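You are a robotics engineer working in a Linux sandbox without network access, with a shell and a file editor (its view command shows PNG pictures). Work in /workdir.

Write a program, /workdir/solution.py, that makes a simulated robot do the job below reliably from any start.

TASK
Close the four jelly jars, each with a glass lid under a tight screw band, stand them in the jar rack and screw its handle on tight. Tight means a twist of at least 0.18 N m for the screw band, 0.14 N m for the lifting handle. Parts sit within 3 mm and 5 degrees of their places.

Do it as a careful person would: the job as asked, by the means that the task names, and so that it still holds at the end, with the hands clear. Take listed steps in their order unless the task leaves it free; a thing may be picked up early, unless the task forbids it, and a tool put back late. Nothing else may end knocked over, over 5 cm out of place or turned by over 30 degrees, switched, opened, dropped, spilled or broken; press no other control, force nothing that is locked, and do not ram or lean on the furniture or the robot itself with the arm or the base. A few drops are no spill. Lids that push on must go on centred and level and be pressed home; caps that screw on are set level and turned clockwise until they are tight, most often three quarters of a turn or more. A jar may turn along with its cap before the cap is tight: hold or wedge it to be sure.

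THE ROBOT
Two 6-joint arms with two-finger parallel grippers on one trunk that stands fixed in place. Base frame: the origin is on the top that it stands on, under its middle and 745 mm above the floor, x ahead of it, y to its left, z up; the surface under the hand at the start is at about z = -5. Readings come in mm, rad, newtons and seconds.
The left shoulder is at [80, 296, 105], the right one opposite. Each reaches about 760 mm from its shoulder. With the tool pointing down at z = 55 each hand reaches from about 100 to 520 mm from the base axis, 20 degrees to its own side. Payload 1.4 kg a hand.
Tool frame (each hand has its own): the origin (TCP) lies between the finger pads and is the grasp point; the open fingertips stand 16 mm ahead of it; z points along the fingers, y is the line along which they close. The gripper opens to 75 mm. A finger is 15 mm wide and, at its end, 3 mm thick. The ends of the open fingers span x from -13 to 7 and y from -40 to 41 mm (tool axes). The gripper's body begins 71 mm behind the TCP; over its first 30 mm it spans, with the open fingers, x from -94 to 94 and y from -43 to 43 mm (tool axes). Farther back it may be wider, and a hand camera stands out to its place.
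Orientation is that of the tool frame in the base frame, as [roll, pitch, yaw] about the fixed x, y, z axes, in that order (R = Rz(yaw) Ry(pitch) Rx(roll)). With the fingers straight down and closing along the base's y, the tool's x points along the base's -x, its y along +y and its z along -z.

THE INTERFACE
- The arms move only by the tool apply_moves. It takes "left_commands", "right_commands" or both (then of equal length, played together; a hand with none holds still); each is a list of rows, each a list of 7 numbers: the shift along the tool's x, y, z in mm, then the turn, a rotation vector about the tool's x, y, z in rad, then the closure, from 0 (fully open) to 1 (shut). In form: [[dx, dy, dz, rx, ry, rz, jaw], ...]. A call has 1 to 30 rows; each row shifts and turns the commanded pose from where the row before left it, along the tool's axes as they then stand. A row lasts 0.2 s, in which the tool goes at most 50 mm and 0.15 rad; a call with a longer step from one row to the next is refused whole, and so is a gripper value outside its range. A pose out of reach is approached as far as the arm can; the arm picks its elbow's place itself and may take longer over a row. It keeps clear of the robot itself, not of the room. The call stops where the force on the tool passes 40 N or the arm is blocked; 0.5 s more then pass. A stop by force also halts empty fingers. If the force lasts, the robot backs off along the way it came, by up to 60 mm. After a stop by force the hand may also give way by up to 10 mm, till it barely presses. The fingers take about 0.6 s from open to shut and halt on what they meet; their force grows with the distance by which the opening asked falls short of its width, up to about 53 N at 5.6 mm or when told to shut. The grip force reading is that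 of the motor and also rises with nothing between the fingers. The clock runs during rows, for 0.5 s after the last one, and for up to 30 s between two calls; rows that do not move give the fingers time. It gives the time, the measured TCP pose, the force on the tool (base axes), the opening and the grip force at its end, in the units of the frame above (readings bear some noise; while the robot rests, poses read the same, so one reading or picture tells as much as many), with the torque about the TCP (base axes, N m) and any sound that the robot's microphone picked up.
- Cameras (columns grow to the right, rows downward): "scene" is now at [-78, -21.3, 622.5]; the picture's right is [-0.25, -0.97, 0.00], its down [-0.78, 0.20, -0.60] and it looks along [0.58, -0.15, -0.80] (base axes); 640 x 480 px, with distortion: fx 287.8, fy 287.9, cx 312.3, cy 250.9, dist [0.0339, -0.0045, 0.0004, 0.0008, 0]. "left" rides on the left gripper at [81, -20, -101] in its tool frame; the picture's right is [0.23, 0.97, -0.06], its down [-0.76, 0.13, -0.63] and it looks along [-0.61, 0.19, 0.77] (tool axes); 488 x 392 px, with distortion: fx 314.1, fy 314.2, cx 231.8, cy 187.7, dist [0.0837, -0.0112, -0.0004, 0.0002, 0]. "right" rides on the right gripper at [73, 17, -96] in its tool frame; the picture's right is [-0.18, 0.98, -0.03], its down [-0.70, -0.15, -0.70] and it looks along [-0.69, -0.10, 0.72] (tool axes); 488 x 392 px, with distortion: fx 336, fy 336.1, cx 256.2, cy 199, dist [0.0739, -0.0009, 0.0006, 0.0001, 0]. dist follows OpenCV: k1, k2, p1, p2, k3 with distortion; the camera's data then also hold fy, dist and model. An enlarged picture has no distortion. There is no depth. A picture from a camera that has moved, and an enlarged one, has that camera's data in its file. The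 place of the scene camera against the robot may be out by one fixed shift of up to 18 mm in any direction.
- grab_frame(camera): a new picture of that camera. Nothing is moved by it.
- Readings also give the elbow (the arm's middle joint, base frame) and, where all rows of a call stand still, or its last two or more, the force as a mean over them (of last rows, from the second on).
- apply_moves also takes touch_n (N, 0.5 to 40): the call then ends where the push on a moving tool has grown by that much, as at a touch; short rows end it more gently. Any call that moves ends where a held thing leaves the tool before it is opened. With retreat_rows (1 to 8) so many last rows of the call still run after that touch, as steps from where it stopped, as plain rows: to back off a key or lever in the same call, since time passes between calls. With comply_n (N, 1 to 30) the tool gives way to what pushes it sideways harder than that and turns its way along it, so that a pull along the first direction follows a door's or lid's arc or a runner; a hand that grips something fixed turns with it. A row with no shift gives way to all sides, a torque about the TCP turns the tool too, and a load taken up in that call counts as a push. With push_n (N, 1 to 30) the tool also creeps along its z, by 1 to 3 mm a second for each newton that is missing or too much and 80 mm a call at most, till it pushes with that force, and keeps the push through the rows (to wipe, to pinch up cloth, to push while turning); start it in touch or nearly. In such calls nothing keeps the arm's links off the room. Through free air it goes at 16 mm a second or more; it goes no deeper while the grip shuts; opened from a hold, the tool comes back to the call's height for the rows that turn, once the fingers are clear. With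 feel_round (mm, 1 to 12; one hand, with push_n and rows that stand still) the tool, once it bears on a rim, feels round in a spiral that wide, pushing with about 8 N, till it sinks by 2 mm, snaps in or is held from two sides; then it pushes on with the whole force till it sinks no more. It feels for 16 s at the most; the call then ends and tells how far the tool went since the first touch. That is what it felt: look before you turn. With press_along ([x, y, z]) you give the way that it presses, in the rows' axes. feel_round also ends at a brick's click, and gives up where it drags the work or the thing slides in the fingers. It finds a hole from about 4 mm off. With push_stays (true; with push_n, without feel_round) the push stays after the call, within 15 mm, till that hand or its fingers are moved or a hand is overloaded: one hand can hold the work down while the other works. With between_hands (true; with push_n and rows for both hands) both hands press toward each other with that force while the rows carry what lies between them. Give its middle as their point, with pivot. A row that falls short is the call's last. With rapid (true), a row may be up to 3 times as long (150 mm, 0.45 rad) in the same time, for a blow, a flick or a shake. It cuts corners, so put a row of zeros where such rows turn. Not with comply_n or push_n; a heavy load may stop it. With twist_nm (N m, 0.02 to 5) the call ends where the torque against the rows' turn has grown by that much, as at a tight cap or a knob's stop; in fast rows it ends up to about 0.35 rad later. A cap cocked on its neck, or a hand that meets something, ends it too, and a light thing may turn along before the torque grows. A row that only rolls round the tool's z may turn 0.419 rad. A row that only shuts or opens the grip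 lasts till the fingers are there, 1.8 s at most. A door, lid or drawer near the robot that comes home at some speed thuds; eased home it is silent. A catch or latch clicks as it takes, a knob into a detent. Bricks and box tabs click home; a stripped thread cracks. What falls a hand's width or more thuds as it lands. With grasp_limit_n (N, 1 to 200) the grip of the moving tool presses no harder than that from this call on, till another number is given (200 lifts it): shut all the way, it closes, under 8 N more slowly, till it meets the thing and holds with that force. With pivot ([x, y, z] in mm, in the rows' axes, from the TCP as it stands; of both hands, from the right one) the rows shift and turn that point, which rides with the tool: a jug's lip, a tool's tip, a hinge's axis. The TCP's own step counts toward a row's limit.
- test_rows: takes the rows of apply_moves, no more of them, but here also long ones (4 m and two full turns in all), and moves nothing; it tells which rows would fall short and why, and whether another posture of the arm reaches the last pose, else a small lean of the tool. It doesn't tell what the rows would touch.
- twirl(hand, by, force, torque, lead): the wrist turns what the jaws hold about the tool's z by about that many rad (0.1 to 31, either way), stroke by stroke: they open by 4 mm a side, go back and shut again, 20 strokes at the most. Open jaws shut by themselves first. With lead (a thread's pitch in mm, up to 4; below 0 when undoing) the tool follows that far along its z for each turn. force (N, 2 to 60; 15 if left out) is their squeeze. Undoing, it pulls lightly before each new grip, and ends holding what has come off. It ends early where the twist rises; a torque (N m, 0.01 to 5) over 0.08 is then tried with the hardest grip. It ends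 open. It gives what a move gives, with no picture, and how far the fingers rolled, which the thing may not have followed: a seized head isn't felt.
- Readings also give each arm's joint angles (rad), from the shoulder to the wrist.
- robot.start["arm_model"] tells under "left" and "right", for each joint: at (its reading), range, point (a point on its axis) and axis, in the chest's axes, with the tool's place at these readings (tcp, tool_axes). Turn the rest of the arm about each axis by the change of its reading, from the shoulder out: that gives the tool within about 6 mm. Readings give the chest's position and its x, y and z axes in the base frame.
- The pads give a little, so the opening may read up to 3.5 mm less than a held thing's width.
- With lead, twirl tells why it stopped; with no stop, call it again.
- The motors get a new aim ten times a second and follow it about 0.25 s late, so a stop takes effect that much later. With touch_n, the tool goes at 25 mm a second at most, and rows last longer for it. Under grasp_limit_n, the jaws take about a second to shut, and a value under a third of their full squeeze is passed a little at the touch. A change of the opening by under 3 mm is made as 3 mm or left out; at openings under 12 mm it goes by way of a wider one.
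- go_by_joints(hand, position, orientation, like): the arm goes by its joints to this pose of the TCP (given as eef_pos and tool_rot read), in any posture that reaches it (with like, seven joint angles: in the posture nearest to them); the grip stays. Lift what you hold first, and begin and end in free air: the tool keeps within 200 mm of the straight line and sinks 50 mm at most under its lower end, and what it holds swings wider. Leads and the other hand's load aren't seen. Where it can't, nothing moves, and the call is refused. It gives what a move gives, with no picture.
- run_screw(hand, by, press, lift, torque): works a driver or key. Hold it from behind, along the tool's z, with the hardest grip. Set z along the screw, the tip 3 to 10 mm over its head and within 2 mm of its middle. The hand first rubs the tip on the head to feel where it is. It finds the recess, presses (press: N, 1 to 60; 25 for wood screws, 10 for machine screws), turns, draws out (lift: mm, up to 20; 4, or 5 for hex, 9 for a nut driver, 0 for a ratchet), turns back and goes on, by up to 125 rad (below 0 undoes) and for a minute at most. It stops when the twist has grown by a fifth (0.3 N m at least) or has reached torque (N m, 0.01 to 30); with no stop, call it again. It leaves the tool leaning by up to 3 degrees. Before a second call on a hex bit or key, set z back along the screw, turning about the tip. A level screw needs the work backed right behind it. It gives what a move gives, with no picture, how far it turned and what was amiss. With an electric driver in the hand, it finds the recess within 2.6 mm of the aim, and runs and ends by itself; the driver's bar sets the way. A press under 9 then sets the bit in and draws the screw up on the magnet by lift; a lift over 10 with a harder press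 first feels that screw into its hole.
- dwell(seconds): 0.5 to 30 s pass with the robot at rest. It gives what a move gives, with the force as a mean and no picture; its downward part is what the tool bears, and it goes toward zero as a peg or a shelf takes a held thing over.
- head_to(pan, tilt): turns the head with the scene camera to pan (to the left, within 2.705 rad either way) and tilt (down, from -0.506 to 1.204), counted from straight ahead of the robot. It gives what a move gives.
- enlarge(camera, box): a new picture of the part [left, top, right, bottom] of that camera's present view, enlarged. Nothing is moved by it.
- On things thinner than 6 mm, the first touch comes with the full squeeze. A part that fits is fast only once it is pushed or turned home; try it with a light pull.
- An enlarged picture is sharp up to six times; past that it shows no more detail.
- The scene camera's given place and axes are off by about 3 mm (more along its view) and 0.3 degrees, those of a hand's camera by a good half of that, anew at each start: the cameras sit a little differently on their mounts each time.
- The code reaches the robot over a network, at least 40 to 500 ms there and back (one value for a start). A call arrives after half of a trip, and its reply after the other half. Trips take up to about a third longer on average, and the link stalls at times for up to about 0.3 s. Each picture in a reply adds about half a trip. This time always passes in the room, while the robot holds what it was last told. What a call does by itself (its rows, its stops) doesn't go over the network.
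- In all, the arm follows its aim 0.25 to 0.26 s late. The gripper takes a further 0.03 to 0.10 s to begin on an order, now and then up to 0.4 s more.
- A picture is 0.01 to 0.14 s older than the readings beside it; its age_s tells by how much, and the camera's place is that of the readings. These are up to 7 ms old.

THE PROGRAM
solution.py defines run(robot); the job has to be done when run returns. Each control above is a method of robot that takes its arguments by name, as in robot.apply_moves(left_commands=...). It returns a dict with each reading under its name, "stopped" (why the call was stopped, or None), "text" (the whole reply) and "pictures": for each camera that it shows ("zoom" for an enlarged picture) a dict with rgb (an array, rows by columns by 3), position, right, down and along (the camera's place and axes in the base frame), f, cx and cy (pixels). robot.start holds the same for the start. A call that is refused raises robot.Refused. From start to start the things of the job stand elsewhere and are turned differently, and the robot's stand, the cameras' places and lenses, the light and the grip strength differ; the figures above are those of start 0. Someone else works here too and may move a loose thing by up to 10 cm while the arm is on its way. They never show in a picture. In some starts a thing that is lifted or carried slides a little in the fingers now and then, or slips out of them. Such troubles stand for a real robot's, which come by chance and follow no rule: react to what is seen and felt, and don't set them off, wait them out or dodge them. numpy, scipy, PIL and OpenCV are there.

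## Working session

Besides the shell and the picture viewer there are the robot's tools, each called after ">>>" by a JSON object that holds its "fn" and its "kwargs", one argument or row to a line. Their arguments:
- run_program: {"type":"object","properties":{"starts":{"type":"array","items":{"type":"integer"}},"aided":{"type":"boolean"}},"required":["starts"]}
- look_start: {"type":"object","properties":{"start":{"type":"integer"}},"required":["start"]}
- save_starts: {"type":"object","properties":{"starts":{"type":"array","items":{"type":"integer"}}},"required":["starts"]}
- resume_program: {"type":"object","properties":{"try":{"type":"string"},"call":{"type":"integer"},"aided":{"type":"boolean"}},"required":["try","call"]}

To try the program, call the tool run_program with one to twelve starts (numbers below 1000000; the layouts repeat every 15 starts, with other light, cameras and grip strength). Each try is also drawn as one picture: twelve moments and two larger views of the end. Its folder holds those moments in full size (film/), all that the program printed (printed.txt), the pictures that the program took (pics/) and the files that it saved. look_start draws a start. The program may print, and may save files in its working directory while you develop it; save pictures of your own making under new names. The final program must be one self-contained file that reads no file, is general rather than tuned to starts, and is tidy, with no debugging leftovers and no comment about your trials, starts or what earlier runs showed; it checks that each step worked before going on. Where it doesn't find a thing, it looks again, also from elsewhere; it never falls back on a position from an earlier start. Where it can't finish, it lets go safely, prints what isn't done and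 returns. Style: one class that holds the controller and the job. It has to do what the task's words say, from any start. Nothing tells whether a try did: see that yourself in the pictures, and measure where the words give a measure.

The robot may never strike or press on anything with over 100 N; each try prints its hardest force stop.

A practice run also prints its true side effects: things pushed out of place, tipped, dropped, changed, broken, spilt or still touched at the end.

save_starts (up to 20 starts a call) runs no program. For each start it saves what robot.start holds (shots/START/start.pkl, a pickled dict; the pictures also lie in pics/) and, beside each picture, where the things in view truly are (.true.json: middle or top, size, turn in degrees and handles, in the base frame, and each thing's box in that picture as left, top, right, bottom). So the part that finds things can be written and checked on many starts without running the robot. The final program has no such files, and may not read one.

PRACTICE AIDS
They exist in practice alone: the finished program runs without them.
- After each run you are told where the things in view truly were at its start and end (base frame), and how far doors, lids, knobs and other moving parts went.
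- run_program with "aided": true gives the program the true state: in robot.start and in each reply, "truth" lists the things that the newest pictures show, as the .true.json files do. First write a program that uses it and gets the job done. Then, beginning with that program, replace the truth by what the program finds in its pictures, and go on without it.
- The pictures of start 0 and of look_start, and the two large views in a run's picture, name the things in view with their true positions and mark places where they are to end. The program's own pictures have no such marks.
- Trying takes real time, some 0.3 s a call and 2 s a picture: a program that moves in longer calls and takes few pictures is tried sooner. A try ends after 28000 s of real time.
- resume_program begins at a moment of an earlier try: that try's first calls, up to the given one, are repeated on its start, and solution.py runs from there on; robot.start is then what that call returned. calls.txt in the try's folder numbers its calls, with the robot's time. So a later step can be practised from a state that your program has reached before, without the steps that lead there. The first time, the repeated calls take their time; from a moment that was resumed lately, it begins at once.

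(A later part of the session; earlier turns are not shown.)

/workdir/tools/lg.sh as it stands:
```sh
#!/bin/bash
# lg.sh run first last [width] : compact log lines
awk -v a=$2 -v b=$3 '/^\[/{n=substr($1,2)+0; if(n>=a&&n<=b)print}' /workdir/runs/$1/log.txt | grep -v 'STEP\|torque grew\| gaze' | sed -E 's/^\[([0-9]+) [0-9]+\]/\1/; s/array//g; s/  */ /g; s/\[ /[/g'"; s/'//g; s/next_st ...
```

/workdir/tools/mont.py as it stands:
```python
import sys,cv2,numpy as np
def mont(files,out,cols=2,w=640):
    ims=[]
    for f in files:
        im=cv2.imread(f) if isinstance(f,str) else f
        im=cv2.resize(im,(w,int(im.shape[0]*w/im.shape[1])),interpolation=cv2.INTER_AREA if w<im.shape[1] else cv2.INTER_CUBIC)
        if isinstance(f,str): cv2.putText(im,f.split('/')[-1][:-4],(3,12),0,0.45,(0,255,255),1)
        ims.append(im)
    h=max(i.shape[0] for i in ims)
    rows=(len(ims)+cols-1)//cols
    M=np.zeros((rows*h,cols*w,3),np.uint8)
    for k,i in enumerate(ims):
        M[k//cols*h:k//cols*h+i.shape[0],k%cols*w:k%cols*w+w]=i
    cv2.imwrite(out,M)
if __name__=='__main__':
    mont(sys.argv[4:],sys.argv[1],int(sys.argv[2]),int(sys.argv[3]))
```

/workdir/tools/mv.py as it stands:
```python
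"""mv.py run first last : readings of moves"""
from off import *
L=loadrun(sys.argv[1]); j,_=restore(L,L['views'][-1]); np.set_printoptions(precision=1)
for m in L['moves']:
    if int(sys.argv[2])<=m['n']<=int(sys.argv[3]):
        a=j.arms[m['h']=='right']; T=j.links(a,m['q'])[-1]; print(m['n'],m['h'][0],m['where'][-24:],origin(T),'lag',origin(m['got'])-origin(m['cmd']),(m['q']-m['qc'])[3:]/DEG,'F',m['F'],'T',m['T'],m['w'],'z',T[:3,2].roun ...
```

>>> {"fn": "run_program", "kwargs": {
  "starts": [100,101,102,103,104,105,106,107,108,109,110,111],
  "aided": true
}}

```text
start 100: the program ran to its end; ended at 1574 s after 947 calls; force stops 0; side effects: none; picture: runs/037_start100/film.png
truly, at the start (base frame, mm): jar rack middle [286.0, 326.0, 60.0], turned -118.0 degrees; quince jelly jar middle [152.0, 477.0, 36.0], turned 168.0 degrees; glass lid middle [327.0, -150.0, 2.0], turned -37.0 degrees; quince jelly jar middle [304.0, 588.0, 36.0], turned -77.0 degrees; glass lid middle [279.0, -194.0, 2.0], turned -170.0 degrees; quince jelly jar middle [376.0, 495.0, 36.0], turned -18.0 degrees; glass lid middle [381.0, -82.0, 2.0], turned -146.0 degrees; quince jelly jar middle [415.0, 624.0, 36.0], turned -33.0 degrees; glass lid middle [273.0, 67.0, 2.0], turned -25.0 degrees; screw band middle [82.0, 107.0, 5.0], turned -106.0 degrees; screw band middle [470.0, 69.0, 5.0], turned -57.0 degrees; screw band middle [462.0, 224.0, 5.0], turned -20.0 degrees; screw band middle [386.0, 99.0, 5.0], turned -85.0 degrees; lifting handle middle [186.0, 632.0, 6.0], turned 0.0 degrees; copper preserving pan middle [565.0, -167.0, 48.0], turned -52.0 degrees; leaflet middle [632.0, 255.0, 128.0], turned -86.0 degrees
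truly, at the end (base frame, mm): jar rack middle [286.0, 325.0, 60.0], turned -118.0 degrees; quince jelly jar middle [354.0, 346.0, 42.0], turned -168.0 degrees; glass lid middle [219.0, 307.0, 84.0], turned -35.0 degrees; quince jelly jar middle [218.0, 306.0, 42.0], turned -150.0 degrees; glass lid middle [307.0, 260.0, 84.0], turned -14.0 degrees; quince jelly jar middle [306.0, 259.0, 42.0], turned 3.0 degrees; glass lid middle [263.0, 393.0, 84.0], turned 28.0 degrees; quince jelly jar middle [264.0, 394.0, 42.0], turned 101.0 degrees; glass lid middle [355.0, 346.0, 84.0], turned 85.0 degrees; screw band middle [306.0, 259.0, 84.0], turned -107.0 degrees; screw band middle [218.0, 306.0, 84.0], turned -140.0 degrees; screw band middle [264.0, 394.0, 84.0], turned 43.0 degrees; screw band middle [354.0, 346.0, 84.0], turned -37.0 degrees; lifting handle middle [286.0, 325.0, 136.0], turned 92.0 degrees
Four jars closed and racked, handle tight.
[4, 4, 4, 4, 3] 2

start 101: the program ran to its end; ended at 1625 s after 916 calls; force stops 0; side effects: none; picture: runs/037_start101/film.png
truly, at the start (base frame, mm): jar rack middle [277.0, -229.0, 63.0], turned -101.0 degrees; quince jelly jar middle [71.0, -105.0, 38.0], turned -102.0 degrees; glass lid middle [453.0, -466.0, 5.0], turned -166.0 degrees; quince jelly jar middle [149.0, -41.0, 38.0], turned 3.0 degrees; quince jelly jar middle [330.0, -51.0, 38.0], turned -33.0 degrees; glass lid middle [264.0, -605.0, 5.0], turned -177.0 degrees; quince jelly jar middle [390.0, 80.0, 38.0], turned 51.0 degrees; glass lid middle [352.0, -415.0, 5.0], turned -57.0 degrees; screw band middle [48.0, -647.0, 8.0], turned -65.0 degrees; screw band middle [148.0, -657.0, 8.0], turned 161.0 degrees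; screw band middle [86.0, -529.0, 8.0], turned 20.0 degrees; screw band middle [201.0, -544.0, 8.0], turned -166.0 degrees; lifting handle middle [368.0, 171.0, 8.0], turned -7.0 degrees; leaflet middle [603.0, -146.0, 130.0], turned -85.0 degrees; water bath pot middle [544.0, 261.0, 89.0], turned -93.0 degrees; copper preserving pan middle [504.0, -689.0, 51.0], turned -110.0 degrees
truly, at the end (base frame, mm): jar rack middle [277.0, -230.0, 63.0], turned -101.0 degrees; quince jelly jar middle [336.0, -191.0, 44.0], turned -98.0 degrees; glass lid middle [335.0, -191.0, 87.0], turned -42.0 degrees; quince jelly jar middle [220.0, -269.0, 44.0], turned -39.0 degrees; glass lid middle [315.0, -289.0, 87.0], turned -24.0 degrees; quince jelly jar middle [317.0, -289.0, 44.0], turned -27.0 degrees; glass lid middle [237.0, -170.0, 87.0], turned -32.0 degrees; quince jelly jar middle [238.0, -171.0, 44.0], turned 75.0 degrees; glass lid middle [219.0, -269.0, 87.0], turned -46.0 degrees; screw band middle [317.0, -289.0, 87.0], turned 10.0 degrees; screw band middle [220.0, -269.0, 87.0], turned -157.0 degrees; screw band middle [238.0, -171.0, 87.0], turned 166.0 degrees; screw band middle [336.0, -191.0, 87.0], turned -90.0 degrees; lifting handle middle [277.0, -230.0, 139.0], turned 112.0 degrees
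Four jars closed and racked, handle tight.
[4, 4, 4, 4, 3] 2

start 102: the program ran to its end; ended at 1161 s after 641 calls; force stops 0; side effects: none; picture: runs/037_start102/film.png
truly, at the start (base frame, mm): jar rack middle [385.0, 250.0, 56.0], turned -104.0 degrees; quince jelly jar middle [140.0, 425.0, 31.0], turned 40.0 degrees; glass lid middle [398.0, 83.0, -2.0], turned -91.0 degrees; quince jelly jar middle [467.0, 599.0, 31.0], turned 115.0 degrees; glass lid middle [195.0, 93.0, -2.0], turned -153.0 degrees; quince jelly jar middle [226.0, 493.0, 31.0], turned 91.0 degrees; glass lid middle [147.0, 234.0, -2.0], turned 34.0 degrees; quince jelly jar middle [535.0, 483.0, 31.0], turned 63.0 degrees; glass lid middle [294.0, -222.0, -2.0], turned 56.0 degrees; screw band middle [364.0, -51.0, 1.0], turned -98.0 degrees; screw band middle [161.0, -34.0, 1.0], turned 173.0 degrees; screw band middle [325.0, 71.0, 1.0], turned 144.0 degrees; screw band middle [391.0, 16.0, 1.0], turned -87.0 degrees; lifting handle middle [512.0, 405.0, 1.0], turned -21.0 degrees; copper preserving pan middle [599.0, -252.0, 43.0], turned -101.0 degrees; leaflet middle [697.0, 270.0, 123.0], turned -88.0 degrees
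truly, at the end (base frame, mm): jar rack middle [385.0, 250.0, 56.0], turned -104.0 degrees; quince jelly jar middle [209.0, 6.0, 31.0], turned 67.0 degrees; glass lid middle [354.0, 451.0, 74.0], turned 69.0 degrees; quince jelly jar middle [355.0, 450.0, 31.0], turned -129.0 degrees; glass lid middle [208.0, 5.0, 74.0], turned 114.0 degrees; screw band middle [355.0, 450.0, 74.0], turned 0.0 degrees; screw band middle [209.0, 6.0, 74.0], turned -74.0 degrees; lifting handle middle [209.0, 125.0, 11.0], turned 89.0 degrees
Not done: 4 jar(s) not in the rack, 1 handle not screwed on tight.
[3, 3, 3, 3, 0] 2

start 103: the program ran to its end; ended at 1887 s after 933 calls; force stops 5, the hardest at 66 N; side effects: none; picture: runs/037_start103/film.png
truly, at the start (base frame, mm): jar rack middle [257.0, -298.0, 60.0], turned -108.0 degrees; quince jelly jar middle [43.0, -103.0, 36.0], turned -60.0 degrees; glass lid middle [179.0, -521.0, 2.0], turned 114.0 degrees; quince jelly jar middle [147.0, -15.0, 36.0], turned -103.0 degrees; glass lid middle [249.0, -646.0, 2.0], turned 172.0 degrees; quince jelly jar middle [395.0, -103.0, 36.0], turned -120.0 degrees; glass lid middle [135.0, -641.0, 2.0], turned -89.0 degrees; quince jelly jar middle [366.0, 84.0, 36.0], turned 54.0 degrees; glass lid middle [162.0, -815.0, 2.0], turned 64.0 degrees; screw band middle [36.0, -587.0, 5.0], turned -122.0 degrees; screw band middle [80.0, -530.0, 5.0], turned -110.0 degrees; screw band middle [427.0, -523.0, 5.0], turned 111.0 degrees; screw band middle [257.0, -532.0, 5.0], turned 121.0 degrees; lifting handle middle [279.0, -3.0, 5.0], turned 2.0 degrees; leaflet middle [591.0, -415.0, 127.0], turned -96.0 degrees; water bath pot middle [554.0,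 195.0, 86.0], turned -81.0 degrees
truly, at the end (base frame, mm): jar rack middle [257.0, -298.0, 60.0], turned -108.0 degrees; quince jelly jar middle [226.0, -235.0, 42.0], turned -66.0 degrees; glass lid middle [100.0, 116.0, 19.0], turned -159.0 degrees; quince jelly jar middle [289.0, -362.0, 42.0], turned -122.0 degrees; glass lid middle [289.0, -361.0, 84.0], turned -109.0 degrees; quince jelly jar middle [320.0, -267.0, 42.0], turned -43.0 degrees; glass lid middle [320.0, -269.0, 84.0], turned 55.0 degrees; quince jelly jar middle [115.0, 76.0, 22.0], turned -155.0 degrees; glass lid middle [226.0, -237.0, 84.0], turned -88.0 degrees; screw band middle [289.0, -362.0, 84.0], turned -32.0 degrees; screw band middle [100.0, 116.0, 21.0], turned -164.0 degrees; screw band middle [226.0, -235.0, 84.0], turned -79.0 degrees; screw band middle [320.0, -267.0, 84.0], turned 134.0 degrees; lifting handle middle [349.0, -490.0, 16.0], turned 150.0 degrees
Not done: 1 jar(s) not in the rack, 1 handle not screwed on tight.
[4, 4, 4, 3, 0] 2

start 104: the program ran to its end; ended at 1916 s after 1091 calls; force stops 0; side effects: none; picture: runs/037_start104/film.png
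truly, at the start (base frame, mm): jar rack middle [290.0, 73.0, 62.0], turned -72.0 degrees; quince jelly jar middle [151.0, 363.0, 37.0], turned -78.0 degrees; glass lid middle [200.0, -179.0, 4.0], turned -89.0 degrees; quince jelly jar middle [263.0, 400.0, 37.0], turned -17.0 degrees; glass lid middle [324.0, -104.0, 4.0], turned 97.0 degrees; quince jelly jar middle [295.0, 252.0, 37.0], turned 81.0 degrees; glass lid middle [137.0, -153.0, 4.0], turned 62.0 degrees; quince jelly jar middle [423.0, 372.0, 37.0], turned 8.0 degrees; glass lid middle [244.0, -82.0, 4.0], turned 174.0 degrees; screw band middle [445.0, -404.0, 7.0], turned 107.0 degrees; screw band middle [146.0, -240.0, 7.0], turned 157.0 degrees; screw band middle [405.0, -97.0, 7.0], turned -3.0 degrees; screw band middle [423.0, -251.0, 7.0], turned -156.0 degrees; lifting handle middle [329.0, 544.0, 7.0], turned -138.0 degrees; copper preserving pan middle [682.0, -361.0, 49.0], turned -65.0 degrees; water bath pot middle [591.0, 569.0, 87.0], turned -95.0 degrees
truly, at the end (base frame, mm): jar rack middle [290.0, 73.0, 62.0], turned -73.0 degrees; quince jelly jar middle [228.0, 107.0, 43.0], turned -142.0 degrees; glass lid middle [258.0, 10.0, 85.0], turned 20.0 degrees; quince jelly jar middle [321.0, 136.0, 43.0], turned 111.0 degrees; glass lid middle [229.0, 108.0, 85.0], turned -123.0 degrees; quince jelly jar middle [352.0, 40.0, 43.0], turned 59.0 degrees; glass lid middle [320.0, 136.0, 85.0], turned -65.0 degrees; quince jelly jar middle [258.0, 11.0, 43.0], turned 97.0 degrees; glass lid middle [353.0, 39.0, 85.0], turned -156.0 degrees; screw band middle [321.0, 136.0, 85.0], turned 11.0 degrees; screw band middle [228.0, 107.0, 85.0], turned -26.0 degrees; screw band middle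 [352.0, 40.0, 85.0], turned -133.0 degrees; screw band middle [258.0, 11.0, 85.0], turned -136.0 degrees; lifting handle middle [290.0, 73.0, 137.0], turned 47.0 degrees
Four jars closed and racked, handle tight.
[4, 4, 4, 4, 3] 1

start 105: the program ran to its end; ended at 1538 s after 855 calls; force stops 0; side effects: none; picture: runs/037_start105/film.png
truly, at the start (base frame, mm): jar rack middle [447.0, -74.0, 61.0], turned -172.0 degrees; quince jelly jar middle [142.0, 66.0, 36.0], turned 87.0 degrees; glass lid middle [353.0, -416.0, 3.0], turned 149.0 degrees; quince jelly jar middle [287.0, 300.0, 36.0], turned 55.0 degrees; glass lid middle [230.0, -310.0, 3.0], turned 105.0 degrees; quince jelly jar middle [329.0, 136.0, 36.0], turned 91.0 degrees; glass lid middle [377.0, -294.0, 3.0], turned 153.0 degrees; quince jelly jar middle [442.0, 168.0, 36.0], turned -85.0 degrees; glass lid middle [449.0, -285.0, 3.0], turned 56.0 degrees; screw band middle [265.0, -386.0, 6.0], turned 91.0 degrees; screw band middle [214.0, -580.0, 6.0], turned 139.0 degrees; screw band middle [472.0, -507.0, 6.0], turned 27.0 degrees; screw band middle [255.0, -179.0, 6.0], turned -175.0 degrees; lifting handle middle [214.0, 234.0, 6.0], turned -174.0 degrees; water bath pot middle [529.0, 426.0, 86.0], turned -94.0 degrees; copper preserving pan middle [716.0, -411.0, 48.0], turned -120.0 degrees
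truly, at the end (base frame, mm): jar rack middle [448.0, -74.0, 61.0], turned -172.0 degrees; quince jelly jar middle [492.0, -17.0, 42.0], turned 52.0 degrees; glass lid middle [392.0, -33.0, 84.0], turned -123.0 degrees; quince jelly jar middle [393.0, -32.0, 42.0], turned 23.0 degrees; glass lid middle [505.0, -120.0, 84.0], turned -137.0 degrees; quince jelly jar middle [505.0, -118.0, 42.0], turned 136.0 degrees; glass lid middle [490.0, -17.0, 84.0], turned 145.0 degrees; quince jelly jar middle [405.0, -129.0, 42.0], turned -15.0 degrees; glass lid middle [404.0, -130.0, 84.0], turned 165.0 degrees; screw band middle [405.0, -129.0, 84.0], turned -175.0 degrees; screw band middle [492.0, -17.0, 84.0], turned 175.0 degrees; screw band middle [393.0, -32.0, 84.0], turned 103.0 degrees; screw band middle [505.0, -118.0, 84.0], turned 155.0 degrees; lifting handle middle [448.0, -74.0, 136.0], turned -51.0 degrees
Four jars closed and racked, handle tight.
[4, 4, 4, 4, 3] 0

start 106: the program ran to its end; ended at 2076 s after 970 calls; force stops 0; side effects: none; picture: runs/037_start106/film.png
truly, at the start (base frame, mm): jar rack middle [388.0, -103.0, 61.0], turned 19.0 degrees; quince jelly jar middle [324.0, 180.0, 37.0], turned -168.0 degrees; glass lid middle [170.0, -217.0, 3.0], turned -90.0 degrees; quince jelly jar middle [187.0, 104.0, 37.0], turned 146.0 degrees; glass lid middle [460.0, -361.0, 3.0], turned -108.0 degrees; quince jelly jar middle [435.0, 161.0, 37.0], turned 124.0 degrees; glass lid middle [241.0, -252.0, 3.0], turned -177.0 degrees; quince jelly jar middle [148.0, -39.0, 37.0], turned 58.0 degrees; glass lid middle [227.0, -607.0, 3.0], turned 91.0 degrees; screw band middle [173.0, -566.0, 6.0], turned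 29.0 degrees; screw band middle [247.0, -349.0, 6.0], turned 153.0 degrees; screw band middle [304.0, -564.0, 6.0], turned -74.0 degrees; lifting handle middle [328.0, 82.0, 6.0], turned 129.0 degrees; water bath pot middle [472.0, 374.0, 87.0], turned -74.0 degrees; leaflet middle [661.0, -108.0, 128.0], turned -91.0 degrees; copper preserving pan middle [609.0, -528.0, 49.0], turned -61.0 degrees
truly, at the end (base frame, mm): jar rack middle [388.0, -104.0, 61.0], turned 19.0 degrees; quince jelly jar middle [325.0, -74.0, 43.0], turned 167.0 degrees; glass lid middle [354.0, -168.0, 85.0], turned -6.0 degrees; quince jelly jar middle [451.0, -136.0, 43.0], turned 148.0 degrees; glass lid middle [419.0, -43.0, 85.0], turned 54.0 degrees; quince jelly jar middle [419.0, -42.0, 43.0], turned -154.0 degrees; glass lid middle [324.0, -74.0, 85.0], turned -128.0 degrees; quince jelly jar middle [355.0, -167.0, 43.0], turned 45.0 degrees; glass lid middle [452.0, -135.0, 85.0], turned -155.0 degrees; screw band middle [325.0, -74.0, 85.0], turned 86.0 degrees; screw band middle [355.0, -167.0, 85.0], turned 141.0 degrees; screw band middle [451.0, -136.0, 85.0], turned -113.0 degrees; screw band middle [419.0, -42.0, 85.0], turned -149.0 degrees; lifting handle middle [388.0, -104.0, 137.0], turned 128.0 degrees
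Four jars closed and racked, handle tight.
[4, 4, 4, 4, 3] 2

start 107: the program ran to its end; ended at 1841 s after 1014 calls; force stops 0; side effects: none; picture: runs/037_start107/film.png
truly, at the start (base frame, mm): jar rack middle [353.0, 291.0, 56.0], turned -13.0 degrees; quince jelly jar middle [196.0, 411.0, 31.0], turned 171.0 degrees; glass lid middle [441.0, 16.0, -2.0], turned 31.0 degrees; quince jelly jar middle [288.0, 495.0, 31.0], turned -114.0 degrees; glass lid middle [495.0, 95.0, -2.0], turned 96.0 degrees; quince jelly jar middle [579.0, 391.0, 31.0], turned -140.0 degrees; glass lid middle [319.0, -151.0, -2.0], turned 110.0 degrees; quince jelly jar middle [582.0, 579.0, 31.0], turned -50.0 degrees; glass lid middle [373.0, -42.0, -2.0], turned -37.0 degrees; screw band middle [165.0, -164.0, 1.0], turned 33.0 degrees; screw band middle [299.0, 19.0, 1.0], turned 146.0 degrees; screw band middle [227.0, -102.0, 1.0], turned 102.0 degrees; screw band middle [102.0, 171.0, 1.0], turned 86.0 degrees; lifting handle middle [380.0, 548.0, 1.0], turned 25.0 degrees; copper preserving pan middle [508.0, -213.0, 43.0], turned -158.0 degrees
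truly, at the end (base frame, mm): jar rack middle [356.0, 288.0, 56.0], turned -15.0 degrees; quince jelly jar middle [296.0, 254.0, 37.0], turned 116.0 degrees; glass lid middle [321.0, 350.0, 80.0], turned -95.0 degrees; quince jelly jar middle [391.0, 227.0, 37.0], turned -114.0 degrees; glass lid middle [296.0, 255.0, 80.0], turned -56.0 degrees; quince jelly jar middle [320.0, 349.0, 37.0], turned 110.0 degrees; glass lid middle [393.0, 227.0, 80.0], turned -149.0 degrees; quince jelly jar middle [417.0, 323.0, 37.0], turned -148.0 degrees; glass lid middle [416.0, 323.0, 80.0], turned -20.0 degrees; screw band middle [417.0, 323.0, 80.0], turned -77.0 degrees; screw band middle [296.0, 254.0, 80.0], turned 109.0 degrees; screw band middle [320.0, 349.0, 80.0], turned -83.0 degrees; screw band middle [391.0, 227.0, 80.0], turned 85.0 degrees; lifting handle middle [356.0, 288.0, 131.0], turned 93.0 degrees
Four jars closed and racked, handle tight.
[4, 4, 4, 4, 3] 2

start 108: the program ran to its end; ended at 2049 s after 984 calls; force stops 0; side effects: none; picture: runs/037_start108/film.png
truly, at the start (base frame, mm): jar rack middle [273.0, -131.0, 60.0], turned 12.0 degrees; quince jelly jar middle [303.0, 144.0, 35.0], turned -100.0 degrees; glass lid middle [451.0, -144.0, 2.0], turned -3.0 degrees; quince jelly jar middle [169.0, 197.0, 35.0], turned -66.0 degrees; glass lid middle [420.0, -432.0, 2.0], turned -48.0 degrees; quince jelly jar middle [440.0, 42.0, 35.0], turned 90.0 degrees; glass lid middle [450.0, -534.0, 2.0], turned 172.0 degrees; quince jelly jar middle [282.0, 255.0, 35.0], turned -96.0 degrees; glass lid middle [235.0, -368.0, 2.0], turned -114.0 degrees; screw band middle [175.0, -444.0, 5.0], turned -15.0 degrees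; screw band middle [428.0, -324.0, 5.0], turned -112.0 degrees; screw band middle [478.0, -232.0, 5.0], turned -114.0 degrees; lifting handle middle [287.0, 67.0, 5.0], turned -169.0 degrees; water bath pot middle [568.0, 372.0, 85.0], turned -71.0 degrees; leaflet middle [664.0, -63.0, 127.0], turned -94.0 degrees; copper preserving pan middle [710.0, -521.0, 47.0], turned -51.0 degrees
truly, at the end (base frame, mm): jar rack middle [273.0, -131.0, 60.0], turned 12.0 degrees; quince jelly jar middle [235.0, -190.0, 41.0], turned 126.0 degrees; glass lid middle [214.0, -95.0, 84.0], turned 75.0 degrees; quince jelly jar middle [214.0, -93.0, 41.0], turned -36.0 degrees; glass lid middle [330.0, -170.0, 84.0], turned -35.0 degrees; quince jelly jar middle [331.0, -170.0, 41.0], turned 78.0 degrees; glass lid middle [234.0, -190.0, 84.0], turned -56.0 degrees; quince jelly jar middle [311.0, -72.0, 41.0], turned -70.0 degrees; glass lid middle [310.0, -73.0, 84.0], turned -84.0 degrees; screw band middle [311.0, -72.0, 84.0], turned 145.0 degrees; screw band middle [235.0, -190.0, 84.0], turned 163.0 degrees; screw band middle [214.0, -93.0, 84.0], turned -11.0 degrees; screw band middle [331.0, -170.0, 84.0], turned 83.0 degrees; lifting handle middle [273.0, -131.0, 135.0], turned -45.0 degrees
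Four jars closed and racked, handle tight.
[4, 4, 4, 4, 3] 2

start 109: the program ran to its end; ended at 1486 s after 863 calls; force stops 0; side effects: none; picture: runs/037_start109/film.png
truly, at the start (base frame, mm): jar rack middle [352.0, -196.0, 64.0], turned 81.0 degrees; quince jelly jar middle [167.0, 6.0, 40.0], turned 95.0 degrees; quince jelly jar middle [255.0, 80.0, 40.0], turned -70.0 degrees; glass lid middle [405.0, -698.0, 6.0], turned 39.0 degrees; quince jelly jar middle [194.0, 138.0, 40.0], turned 60.0 degrees; glass lid middle [197.0, -525.0, 6.0], turned -144.0 degrees; quince jelly jar middle [379.0, 42.0, 40.0], turned -95.0 degrees; screw band middle [267.0, -675.0, 9.0], turned -45.0 degrees; screw band middle [400.0, -504.0, 9.0], turned 6.0 degrees; screw band middle [423.0, -416.0, 9.0], turned -167.0 degrees; screw band middle [171.0, -607.0, 9.0], turned -3.0 degrees; lifting handle middle [313.0, 178.0, 9.0], turned -77.0 degrees; water bath pot middle [634.0, 276.0, 90.0], turned -112.0 degrees; leaflet middle [671.0, -186.0, 131.0], turned -82.0 degrees; copper preserving pan middle [682.0, -627.0, 52.0], turned -54.0 degrees
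truly, at the end (base frame, mm): jar rack middle [352.0, -197.0, 64.0], turned 81.0 degrees; quince jelly jar middle [296.0, -237.0, 46.0], turned 128.0 degrees; glass lid middle [311.0, -140.0, 88.0], turned 96.0 degrees; quince jelly jar middle [409.0, -155.0, 46.0], turned -50.0 degrees; glass lid middle [393.0, -253.0, 88.0], turned 125.0 degrees; quince jelly jar middle [312.0, -139.0, 46.0], turned 126.0 degrees; glass lid middle [408.0, -154.0, 88.0], turned -64.0 degrees; quince jelly jar middle [394.0, -254.0, 46.0], turned -60.0 degrees; glass lid middle [295.0, -236.0, 88.0], turned 26.0 degrees; screw band middle [394.0, -254.0, 88.0], turned 61.0 degrees; screw band middle [409.0, -155.0, 88.0], turned 66.0 degrees; screw band middle [312.0, -139.0, 88.0], turned -92.0 degrees; screw band middle [296.0, -237.0, 88.0], turned 107.0 degrees; lifting handle middle [352.0, -197.0, 140.0], turned 110.0 degrees
Four jars closed and racked, handle tight.
[4, 4, 4, 4, 3] 2

start 110: the program ran to its end; ended at 2793 s after 1341 calls; force stops 0; side effects: none; picture: runs/037_start110/film.png
truly, at the start (base frame, mm): jar rack middle [308.0, -217.0, 64.0], turned -109.0 degrees; quince jelly jar middle [230.0, 172.0, 40.0], turned -112.0 degrees; glass lid middle [238.0, -403.0, 6.0], turned -46.0 degrees; quince jelly jar middle [255.0, -37.0, 40.0], turned -77.0 degrees; glass lid middle [326.0, -506.0, 6.0], turned -53.0 degrees; quince jelly jar middle [114.0, -51.0, 40.0], turned 103.0 degrees; glass lid middle [268.0, -721.0, 6.0], turned 59.0 degrees; quince jelly jar middle [366.0, 136.0, 40.0], turned 3.0 degrees; glass lid middle [463.0, -482.0, 6.0], turned -74.0 degrees; screw band middle [550.0, -449.0, 9.0], turned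 169.0 degrees; screw band middle [356.0, -423.0, 9.0], turned 163.0 degrees; screw band middle [118.0, -432.0, 9.0], turned -27.0 degrees; screw band middle [383.0, -658.0, 9.0], turned 161.0 degrees; lifting handle middle [444.0, -119.0, 10.0], turned -81.0 degrees; water bath pot middle [586.0, 244.0, 90.0], turned -92.0 degrees
truly, at the end (base frame, mm): jar rack middle [308.0, -217.0, 64.0], turned -109.0 degrees; quince jelly jar middle [370.0, -187.0, 46.0], turned -35.0 degrees; glass lid middle [339.0, -279.0, 88.0], turned -46.0 degrees; quince jelly jar middle [340.0, -280.0, 46.0], turned -102.0 degrees; glass lid middle [285.0, -281.0, 41.0], turned -9.0 degrees; quince jelly jar middle [283.0, -322.0, 33.0], turned 26.0 degrees; glass lid middle [371.0, -186.0, 88.0], turned -149.0 degrees; screw band middle [285.0, -281.0, 42.0], turned 171.0 degrees; screw band middle [340.0, -280.0, 88.0], turned -137.0 degrees; screw band middle [370.0, -187.0, 88.0], turned -58.0 degrees; lifting handle middle [355.0, -428.0, 20.0], turned -120.0 degrees
Not done: 2 jar(s) not in the rack, 1 handle not screwed on tight.
[3, 4, 4, 3, 0] 1

start 111: the program ran to its end; ended at 1786 s after 969 calls; force stops 0; side effects: none; picture: runs/037_start111/film.png
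truly, at the start (base frame, mm): jar rack middle [265.0, 339.0, 61.0], turned -82.0 degrees; quince jelly jar middle [264.0, 627.0, 37.0], turned -78.0 degrees; glass lid middle [361.0, 69.0, 3.0], turned 171.0 degrees; quince jelly jar middle [50.0, 578.0, 37.0], turned 41.0 degrees; glass lid middle [198.0, -73.0, 3.0], turned -158.0 degrees; quince jelly jar middle [129.0, 814.0, 37.0], turned 171.0 degrees; glass lid middle [296.0, 21.0, 3.0], turned -23.0 degrees; quince jelly jar middle [180.0, 722.0, 37.0], turned -103.0 degrees; glass lid middle [374.0, -64.0, 3.0], turned -37.0 degrees; screw band middle [118.0, 49.0, 6.0], turned -139.0 degrees; screw band middle [249.0, 131.0, 6.0], turned 44.0 degrees; screw band middle [340.0, 202.0, 6.0], turned -99.0 degrees; screw band middle [117.0, 141.0, 6.0], turned -62.0 degrees; lifting handle middle [248.0, 547.0, 6.0], turned -4.0 degrees; leaflet middle [598.0, 398.0, 128.0], turned -69.0 degrees; copper preserving pan middle [674.0, -55.0, 49.0], turned -62.0 degrees
truly, at the end (base frame, mm): jar rack middle [265.0, 339.0, 61.0], turned -82.0 degrees; quince jelly jar middle [209.0, 380.0, 43.0], turned -149.0 degrees; glass lid middle [221.0, 283.0, 85.0], turned -57.0 degrees; quince jelly jar middle [222.0, 282.0, 43.0], turned 63.0 degrees; glass lid middle [322.0, 296.0, 85.0], turned -106.0 degrees; quince jelly jar middle [320.0, 296.0, 43.0], turned 100.0 degrees; glass lid middle [307.0, 396.0, 85.0], turned 43.0 degrees; quince jelly jar middle [307.0, 394.0, 43.0], turned -138.0 degrees; glass lid middle [211.0, 380.0, 85.0], turned -3.0 degrees; screw band middle [307.0, 394.0, 85.0], turned -165.0 degrees; screw band middle [222.0, 282.0, 85.0], turned 138.0 degrees; screw band middle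 [209.0, 380.0, 85.0], turned -158.0 degrees; screw band middle [320.0, 296.0, 85.0], turned -42.0 degrees; lifting handle middle [265.0, 339.0, 137.0], turned 100.0 degrees
Four jars closed and racked, handle tight.
[4, 4, 4, 4, 3] 2
```

```bash
cd /workdir; for s in 100 101 102 103 104 105 106 107 108 109 110 111; do echo "== $s"; grep "SETBACK\|DROP" runs/037_start$s/log.txt | cut -c1-260; done
```

```text
== 100
[99 148] SETBACK a lid or something near it isn't where it was ['next_step', 'next_step', 'close_jar', 'put_lid', 'pick', 'take_hold', 'locate']
[353 607] DROP jar2 [304.  581.1 129.1] [('handle', [186.0, 632.0, 6.0], 99)]
[353 607] SETBACK drop jar2 ['next_step', 'next_step', 'close_jar', 'put_band', 'tighten_band', 'travel', 'follow', 'play']
[476 804] DROP band0 [456.7 215.2  69.3] [('handle', [186.0, 632.0, 6.0], 99)]
[476 804] SETBACK drop band0 ['next_step', 'next_step', 'close_jar', 'put_band', 'bring', 'relocate', 'carry', 'set_down', 'travel', 'follow', 'play']
== 101
[148 234] DROP band0 [ 204.8 -542.    39.6] [('handle', [368.0, 171.0, 8.0], 99)]
[148 234] SETBACK drop band0 ['next_step', 'next_step', 'close_jar', 'put_band', 'seat', 'aim', 'locate', 'travel', 'follow', 'play']
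[621 1164] SETBACK the right arm was held up: stopped in row 9 (right hand): the held thing left the tool; the commanded pose is now the measured one ['next_step', 'next_step', 'mount_handle', 'seat', 'aim', 'sight_rack', 'sight_rack', 'travel', 'follow', 'pla
[652 1199] DROP handle0 [ 290.3 -490.6   81.6] []
[652 1199] SETBACK drop handle0 ['next_step', 'next_step', 'mount_handle', 'seat', 'aim', 'sight_rack', 'sight_rack', 'travel', 'follow', 'play']
== 102
[157 246] SETBACK a jar or something near it isn't where it was ['next_step', 'next_step', 'close_jar', 'put_lid', 'locate']
[297 500] DROP jar2 [215.6 482.8 139.5] [('handle', [512.0, 405.0, 1.0], 99)]
[297 500] SETBACK drop jar2 ['next_step', 'next_step', 'close_jar', 'put_band', 'tighten_band', 'travel', 'follow', 'play']
[397 682] DROP band0 [392.4  28.   70.4] [('band', [419.0, -42.0, 1.0], 180), ('handle', [512.0, 405.0, 1.0], 99)]
[397 682] SETBACK drop band0 ['next_step', 'next_step', 'close_jar', 'put_band', 'seat', 'aim', 'locate', 'travel', 'follow', 'play']
[625 1144] SETBACK the left arm came too near the robot ['next_step', 'next_step', 'stand_up', 'relocate', 'carry', 'set_down', 'let_go', 'let_go', 'straight', 'follow', 'play', 'play', 'send', 'send']
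[627 1146] SETBACK the left arm came too near the robot ['recover', 'clear_hands', 'park', 'travel', 'follow', 'play', 'play', 'send', 'send']
[629 1148] SETBACK the left arm came too near the robot ['recover', 'clear_hands', 'park', 'travel', 'follow', 'play', 'play', 'send', 'send']
[631 1150] SETBACK the left arm came too near the robot ['recover', 'clear_hands', 'park', 'travel', 'follow', 'play', 'play', 'send', 'send']
[633 1152] SETBACK the left arm came too near the robot ['recover', 'clear_hands', 'park', 'travel', 'follow', 'play', 'play', 'send', 'send']
[635 1154] SETBACK the left arm came too near the robot ['recover', 'clear_hands', 'park', 'travel', 'follow', 'play', 'play', 'send', 'send']
[637 1156] SETBACK the left arm came too near the robot ['recover', 'clear_hands', 'park', 'travel', 'follow', 'play', 'play', 'send', 'send']
[639 1158] SETBACK the left arm came too near the robot ['clear_hands', 'park', 'travel', 'follow', 'play', 'play', 'send', 'send']
[641 1160] SETBACK the left arm came too near the robot ['clear_hands', 'park', 'travel', 'follow', 'play', 'play', 'send', 'send']
== 103
[169 292] SETBACK a band or something near it isn't where it was ['next_step', 'next_step', 'close_jar', 'put_band', 'pick', 'take_hold', 'locate']
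[251 496] DROP jar0 [313.2  54.   95.5] [('jar', [252.0, 119.0, 22.0], 90), ('handle', [279.0, -3.0, 5.0], 99)]
[251 496] SETBACK drop jar0 ['next_step', 'next_step', 'close_jar', 'relocate', 'carry', 'set_down', 'travel', 'follow', 'play']
[400 843] DROP lid0 [ 137.7 -654.5  107.5] [('handle', [279.0, -3.0, 5.0], 99)]
[400 843] SETBACK drop lid0 ['next_step', 'next_step', 'close_jar', 'put_lid', 'seat', 'aim', 'locate', 'travel', 'follow', 'play']
[806 1659] SETBACK the right arm was held up: stopped in row 5 (right hand): the held thing left the tool; the commanded pose is now the measured one ['next_step', 'next_step', 'rack_jar', 'seat', 'aim', 'sight_rack', 'sight_rack', 'travel', 'follow', 'play', 
[830 1699] SETBACK the left arm came too near the robot ['next_step', 'next_step', 'stand_up', 'relocate', 'carry', 'pick', 'take_hold', 'settle', 'straight', 'follow', 'play', 'play', 'send', 'send']
[850 1734] SETBACK the left arm was held up: stopped in row 6 (left hand): the force on the tool passed its limit at 49 N (the readings are from after the stop); the commanded pose is now the measured one ['next_step', 'next_step', 'stand_up', 'relocate', 'car
[870 1770] SETBACK the left arm was held up: stopped in row 6 (left hand): the force on the tool passed its limit at 48 N (the readings are from after the stop); the commanded pose is now the measured one ['next_step', 'next_step', 'stand_up', 'relocate', 'car
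[890 1806] SETBACK the left arm was held up: stopped in row 6 (left hand): the force on the tool passed its limit at 55 N (the readings are from after the stop); the commanded pose is now the measured one ['next_step', 'next_step', 'stand_up', 'relocate', 'car
[910 1842] SETBACK the left arm was held up: stopped in row 6 (left hand): the force on the tool passed its limit at 62 N (the readings are from after the stop); the commanded pose is now the measured one ['next_step', 'next_step', 'stand_up', 'relocate', 'car
[930 1878] SETBACK the left arm was held up: stopped in row 6 (left hand): the force on the tool passed its limit at 66 N (the readings are from after the stop); the commanded pose is now the measured one ['next_step', 'next_step', 'stand_up', 'relocate', 'car
== 104
[238 405] SETBACK no hand gets at a jar ['next_step', 'next_step', 'close_jar', 'relocate', 'make_room']
[264 434] SETBACK no hand gets at a jar ['next_step', 'next_step', 'close_jar', 'relocate', 'make_room']
[288 457] SETBACK no hand gets at a jar ['next_step', 'next_step', 'close_jar', 'relocate', 'make_room']
[427 710] SETBACK a lid or something near it isn't where it was ['next_step', 'next_step', 'close_jar', 'put_lid', 'pick', 'take_hold', 'locate']
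[493 816] DROP band0 [ 397.6 -368.3  109. ] [('handle', [329.0, 544.0, 7.0], 99)]
[493 816] SETBACK drop band0 ['next_step', 'next_step', 'close_jar', 'put_band', 'bring', 'relocate', 'carry', 'set_down', 'travel', 'follow', 'play']
== 105
== 106
[107 212] DROP lid0 [ 229.9 -115.1  104.5] [('handle', [328.0, 82.0, 6.0], 99)]
[107 212] SETBACK drop lid0 ['next_step', 'next_step', 'close_jar', 'put_lid', 'seat', 'aim', 'locate', 'travel', 'follow', 'play']
[186 355] DROP jar2 [145.  -51.6 116.6] [('handle', [328.0, 82.0, 6.0], 99)]
[186 355] SETBACK drop jar2 ['next_step', 'next_step', 'close_jar', 'put_band', 'tighten_band', 'travel', 'follow', 'play']
== 107
[116 194] SETBACK a lid or something near it isn't where it was ['next_step', 'next_step', 'close_jar', 'put_lid', 'pick', 'take_hold', 'locate']
[280 502] DROP jar2 [184.9 402.5 109.4] [('handle', [380.0, 548.0, 1.0], 99)]
[280 502] SETBACK drop jar2 ['next_step', 'next_step', 'close_jar', 'put_band', 'tighten_band', 'travel', 'follow', 'play']
[351 643] DROP lid0 [ 303.1 -133.2   95.3] [('handle', [380.0, 548.0, 1.0], 99)]
[351 643] SETBACK drop lid0 ['next_step', 'next_step', 'close_jar', 'put_lid', 'seat', 'aim', 'locate', 'travel', 'follow', 'play']
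[602 1138] SETBACK the left arm came too near the robot ['next_step', 'next_step', 'stand_up', 'relocate', 'carry', 'set_down', 'travel', 'follow', 'play', 'play', 'send', 'send']
== 108
[127 245] DROP jar0 [301.  137.4  94.1] [('jar', [220.0, 164.0, 22.0], 90), ('handle', [289.0, 57.0, 5.0], 99)]
[127 245] SETBACK drop jar0 ['next_step', 'next_step', 'close_jar', 'relocate', 'carry', 'set_down', 'travel', 'follow', 'play']
[154 288] SETBACK there is no free way for the left arm ['next_step', 'next_step', 'stand_up', 'relocate', 'make_room', 'carry', 'set_down', 'travel']
[200 378] SETBACK a lid or something near it isn't where it was ['next_step', 'next_step', 'close_jar', 'put_lid', 'pick', 'take_hold', 'locate']
[227 423] DROP lid0 [ 256.5 -348.6   81.4] [('handle', [289.0, 57.0, 5.0], 99)]
[227 423] SETBACK drop lid0 ['next_step', 'next_step', 'close_jar', 'put_lid', 'seat', 'aim', 'locate', 'travel', 'follow', 'play']
== 109
[266 425] DROP band0 [ 333.5 -610.3   65.1] [('handle', [313.0, 178.0, 9.0], 99)]
[266 425] SETBACK drop band0 ['next_step', 'next_step', 'close_jar', 'put_band', 'seat', 'aim', 'locate', 'travel', 'follow', 'play']
[447 778] DROP lid0 [ 420.5 -634.3   79.5] [('handle', [313.0, 178.0, 9.0], 99)]
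[447 778] SETBACK drop lid0 ['next_step', 'next_step', 'close_jar', 'put_lid', 'seat', 'aim', 'locate', 'travel', 'follow', 'play']
== 110
[151 258] SETBACK a band or something near it isn't where it was ['next_step', 'next_step', 'close_jar', 'put_band', 'pick', 'take_hold', 'locate']
[337 671] SETBACK the right arm was held up: stopped in row 8 (right hand): the held thing left the tool; the commanded pose is now the measured one ['next_step', 'next_step', 'close_jar', 'put_lid', 'seat', 'aim', 'locate', 'travel', 'follow', 'play', 'play',
[664 1291] DROP handle0 [ 345.5 -437.8   62.1] [('handle', [314.0, -412.0, 10.0], 99)]
[664 1291] SETBACK drop handle0 ['next_step', 'next_step', 'stand_up', 'relocate', 'carry', 'set_down', 'travel', 'follow', 'play']
[776 1474] SETBACK the right arm was held up: stopped in row 14 (right hand): the held thing left the tool; the commanded pose is now the measured one ['next_step', 'next_step', 'rack_jar', 'seat', 'aim', 'sight_rack', 'sight_rack', 'travel', 'follow', 'play',
[860 1683] SETBACK a jar is nowhere to be seen ['next_step', 'next_step', 'search']
[954 1910] SETBACK a jar is nowhere to be seen ['next_step', 'next_step', 'search_afresh', 'search']
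[1055 2153] SETBACK a jar is nowhere to be seen ['next_step', 'next_step', 'search_afresh', 'search']
[1148 2360] SETBACK a jar is nowhere to be seen ['next_step', 'next_step', 'search_afresh', 'search']
[1247 2572] SETBACK a jar is nowhere to be seen ['next_step', 'next_step', 'search_afresh', 'search']
[1338 2785] SETBACK a jar is nowhere to be seen ['next_step', 'next_step', 'search_afresh', 'search']
== 111
[141 233] DROP lid0 [168.1 -20.4 137.3] [('handle', [248.0, 547.0, 6.0], 99)]
[141 233] SETBACK drop lid0 ['next_step', 'next_step', 'close_jar', 'put_lid', 'seat', 'aim', 'locate', 'travel', 'follow', 'play']
[582 1147] DROP jar3 [190.6 161.7 123.6] [('lid', [287.0, 30.0, 22.0], 91), ('jar', [261.0, 64.0, 23.0], 91), ('band', [286.0, 29.0, 22.0], 91)]
[582 1147] SETBACK drop jar3 ['next_step', 'next_step', 'rack_jar', 'seat', 'aim', 'sight_rack', 'sight_rack', 'travel', 'follow', 'play']
[615 1199] SETBACK the right arm came too near the robot ['next_step', 'next_step', 'stand_up', 'relocate', 'carry', 'set_down', 'let_go', 'let_go', 'straight', 'follow', 'play', 'play', 'send', 'send']
```

```bash
cd /workdir/tools; ./lg.sh 037_start102 605 630 220; python mv.py 037_start102 618 629; cat off.py | head -60
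```

```text
605 press {} [205.1 13.3 8.6] -> [204.6 12.8 -0.9] F[1. 1.1 3.8] T[-0.04, 0.01, 0.01] w49.9 None
609 plan stand_up/relocate (left, handle, ([511., 430., 15.]), ([200., 130., 3.]), tilt, 63, cost, 16.6) 0.7s
612 fit locate [502.5 401.3 11.3] d [3.1 -1.7 -0. ] [0.4 0. 0.4] 0.88 handle[512, 405, 1]y-21t99
617 grasp left F[2.1 -0.1 2.2] T[-0.02, 0.08, -0.02] w59.2
621 fit set_down [201.9 130.7 60.4] d [0.8 -0. -0.4] [0.1 -0.2 -0.1] 0.85 handle[210, 124, 34]y90t15
621 fit set_down [202. 130.7 60.2] d [0.7 -0. -0.2] [0.3 -0.6 -0.1] 0.90 handle[210, 124, 34]y90t15
623 press {} [198.2 131.1 11.2] -> [203.3 132.6 -1. ] F[-1.8 0.1 6. ] T[-0.09, 0.45, -0.17] w59.2 None
625 !! ["left hand out of reach, approached as far as the arm can: row 3 (row 3: the arm would meet the robots body; short by 5.0 mm and 0.0 rad)"]
625 SETBACK the left arm came too near the robot [stand_up, relocate, carry, set_down, let_go, let_go, straight, follow, play, play, send, send]
627 !! ["left hand out of reach, approached as far as the arm can: row 1 (row 1: the arm would meet the robots body; short by 9.0 mm and 0.0 rad)"]
627 SETBACK the left arm came too near the robot [recover, clear_hands, park, travel, follow, play, play, send, send]
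629 !! ["left hand out of reach, approached as far as the arm can: row 1 (row 1: the arm would meet the robots body; short by 9.0 mm and 0.0 rad)"]
629 SETBACK the left arm came too near the robot [recover, clear_hands, park, travel, follow, play, play, send, send]
618 l /lift/lift/rise/straight [501.3 395.2  29.8] lag [-0.2 -1.7 -3.6] [-0.1 -0.1  0.2] F [-0.9, 0.0, -0.5] T [0.03, -0.03, -0.03] 59.2 z [0.2, 0.54, -0.81]
619 l te/carry/set_down/travel [317.1 216.4 165.2] lag [-1.6  0.4  0.4] [ 0.1 -0.3  0. ] F [-0.9, 1.9, -1.2] T [-0.09, -0.01, -0.02] 59.2 z [0.63, 0.3, -0.72]
620 l te/carry/set_down/travel [201.9 130.8  59.4] lag [-0.2  0.8 -0.3] [ 0.1 -0.2  0.3] F [-1.3, 0.0, 0.5] T [0.0, 0.04, 0.02] 59.2 z [0.75, 0.0, -0.66]
622 l /carry/set_down/straight [200.3 131.1  49.3] lag [-1.5  1.1  0.3] [ 0.8 -0.4  0.4] F [0.4, -0.1, 0.4] T [0.07, 0.02, -0.01] 59.2 z [0.76, -0.0, -0.65]
623 l rry/set_down/press/press [203.4 132.5  37.1] lag [  1.8   2.4 -11.9] [-6.1  2.4  0.6] F [-1.8, 0.1, 6.0] T [-0.09, 0.45, -0.17] 59.2 z [0.79, -0.0, -0.61]
624 l et_go/let_go/set_fingers [203.5 136.2  38.7] lag [0.1 3.7 1.6] [1.7 0.3 0.3] F [-4.7, 8.7, 15.5] T [-0.75, 1.94, -1.22] 74.2 z [0.79, 0.01, -0.61]
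626 l /clear_hands/set_fingers [181.9 134.4  48. ] lag [  6.5  -1.5 -13.2] [-7.1 -1.6 -6.2] F [1.0, 0.8, -0.9] T [0.01, -0.02, 0.0] 75.1 z [0.77, -0.0, -0.64]
628 l /clear_hands/set_fingers [181.9 134.4  48. ] lag [-164.8 -161.1 -427.3] [  7.7  48.5 -78.5] F [1.0, 1.5, 0.1] T [-0.01, -0.01, -0.02] 75.1 z [0.77, -0.0, -0.64]
"""offline helpers: load the dev program as module M"""
import sys,glob,pickle,json,types,cv2,time,copy,os
import numpy as np
sys.path.insert(0,'/workdir/tools')
from mont import mont
src=''.join(open(f).read() for f in sorted(glob.glob('/workdir/dev/[0-9]*.py')))
open('/workdir/tmp/main_all.py','w').write(src)
exec(compile(src,'/workdir/tmp/main_all.py','exec'))
np.set_printoptions(precision=2,suppress=True,linewidth=220)
if os.path.exists('/workdir/tmp/m.png'): os.remove('/workdir/tmp/m.png')
def fromshot(s):
    st=pickle.load(open(f'/workdir/shots/{s}/start.pkl','rb'))
    return JarJob(SimpleNamespace(start=st))
def rundir(d): return sorted(glob.glob(f'/workdir/runs/{d}'))[-1]
def loadrun(d):
    d=rundir(d); L=pickle.load(open(d+'/log.pkl','rb')); L['dir']=d
    fs=sorted([f for f in glob.glob(d+'/pics/*.png')],key=lambda f:int(f.split('/')[-1].split('_')[0]))
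    for v,f in zip(L['views'],fs[len(fs)-len(L['views']):]): v['file']=f
    return L
def restore(L,v):
    """job + view as they were at logged view v"""
    j=JarJob.__new__(JarJob); vars(j).update(copy.deepcopy(v['state'])); j.random=np.random.default_rng(0)
    vars(j).setdefault('table_colours',{})
    for a in j.arms:
        vars(a).setdefault('hemmed_in',0)
        if not hasattr(a,'foot'): a.given_foot=shift(60.,-300.*a.side,105.); a.foot=shift_to(a.base_shift)@a.given_foot
    for t in j.things: vars(t).setdefault('stage',0)
    w=SimpleNamespace(**{k:v[k] for k in ('size','given','pose','focal','centre','distortion')})
    w.rgb=cv2.imread(v['file'])[:,:,::-1].copy()
    w.arm={a.name:a for a in j.arms}.get(v['name'])
    if not hasattr(j,'scene_lift'): j.scene_lift=j.scene_shift[2]
    j.lenses={k:SimpleNamespace(**x,rgb=np.zeros((*x['size'][::-1],3),np.uint8)) for k,x in L['lenses'].items()}
    w.visible=j.unhidden(w)
    return j,w
def bgr(v): return np.ascontiguousarray(v.rgb[:,:,::-1])
def dots(j,v,im,P,c=(0,255,255),r=1):
    for u in j.project(v,np.asarray(P,float).reshape(-1,3)): cv2.circle(im,tuple(int(round(a)) for a in np.clip(u,-999,9999)),r,c,-1)
def kindof(t): return t['name'].split()[-1]
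```

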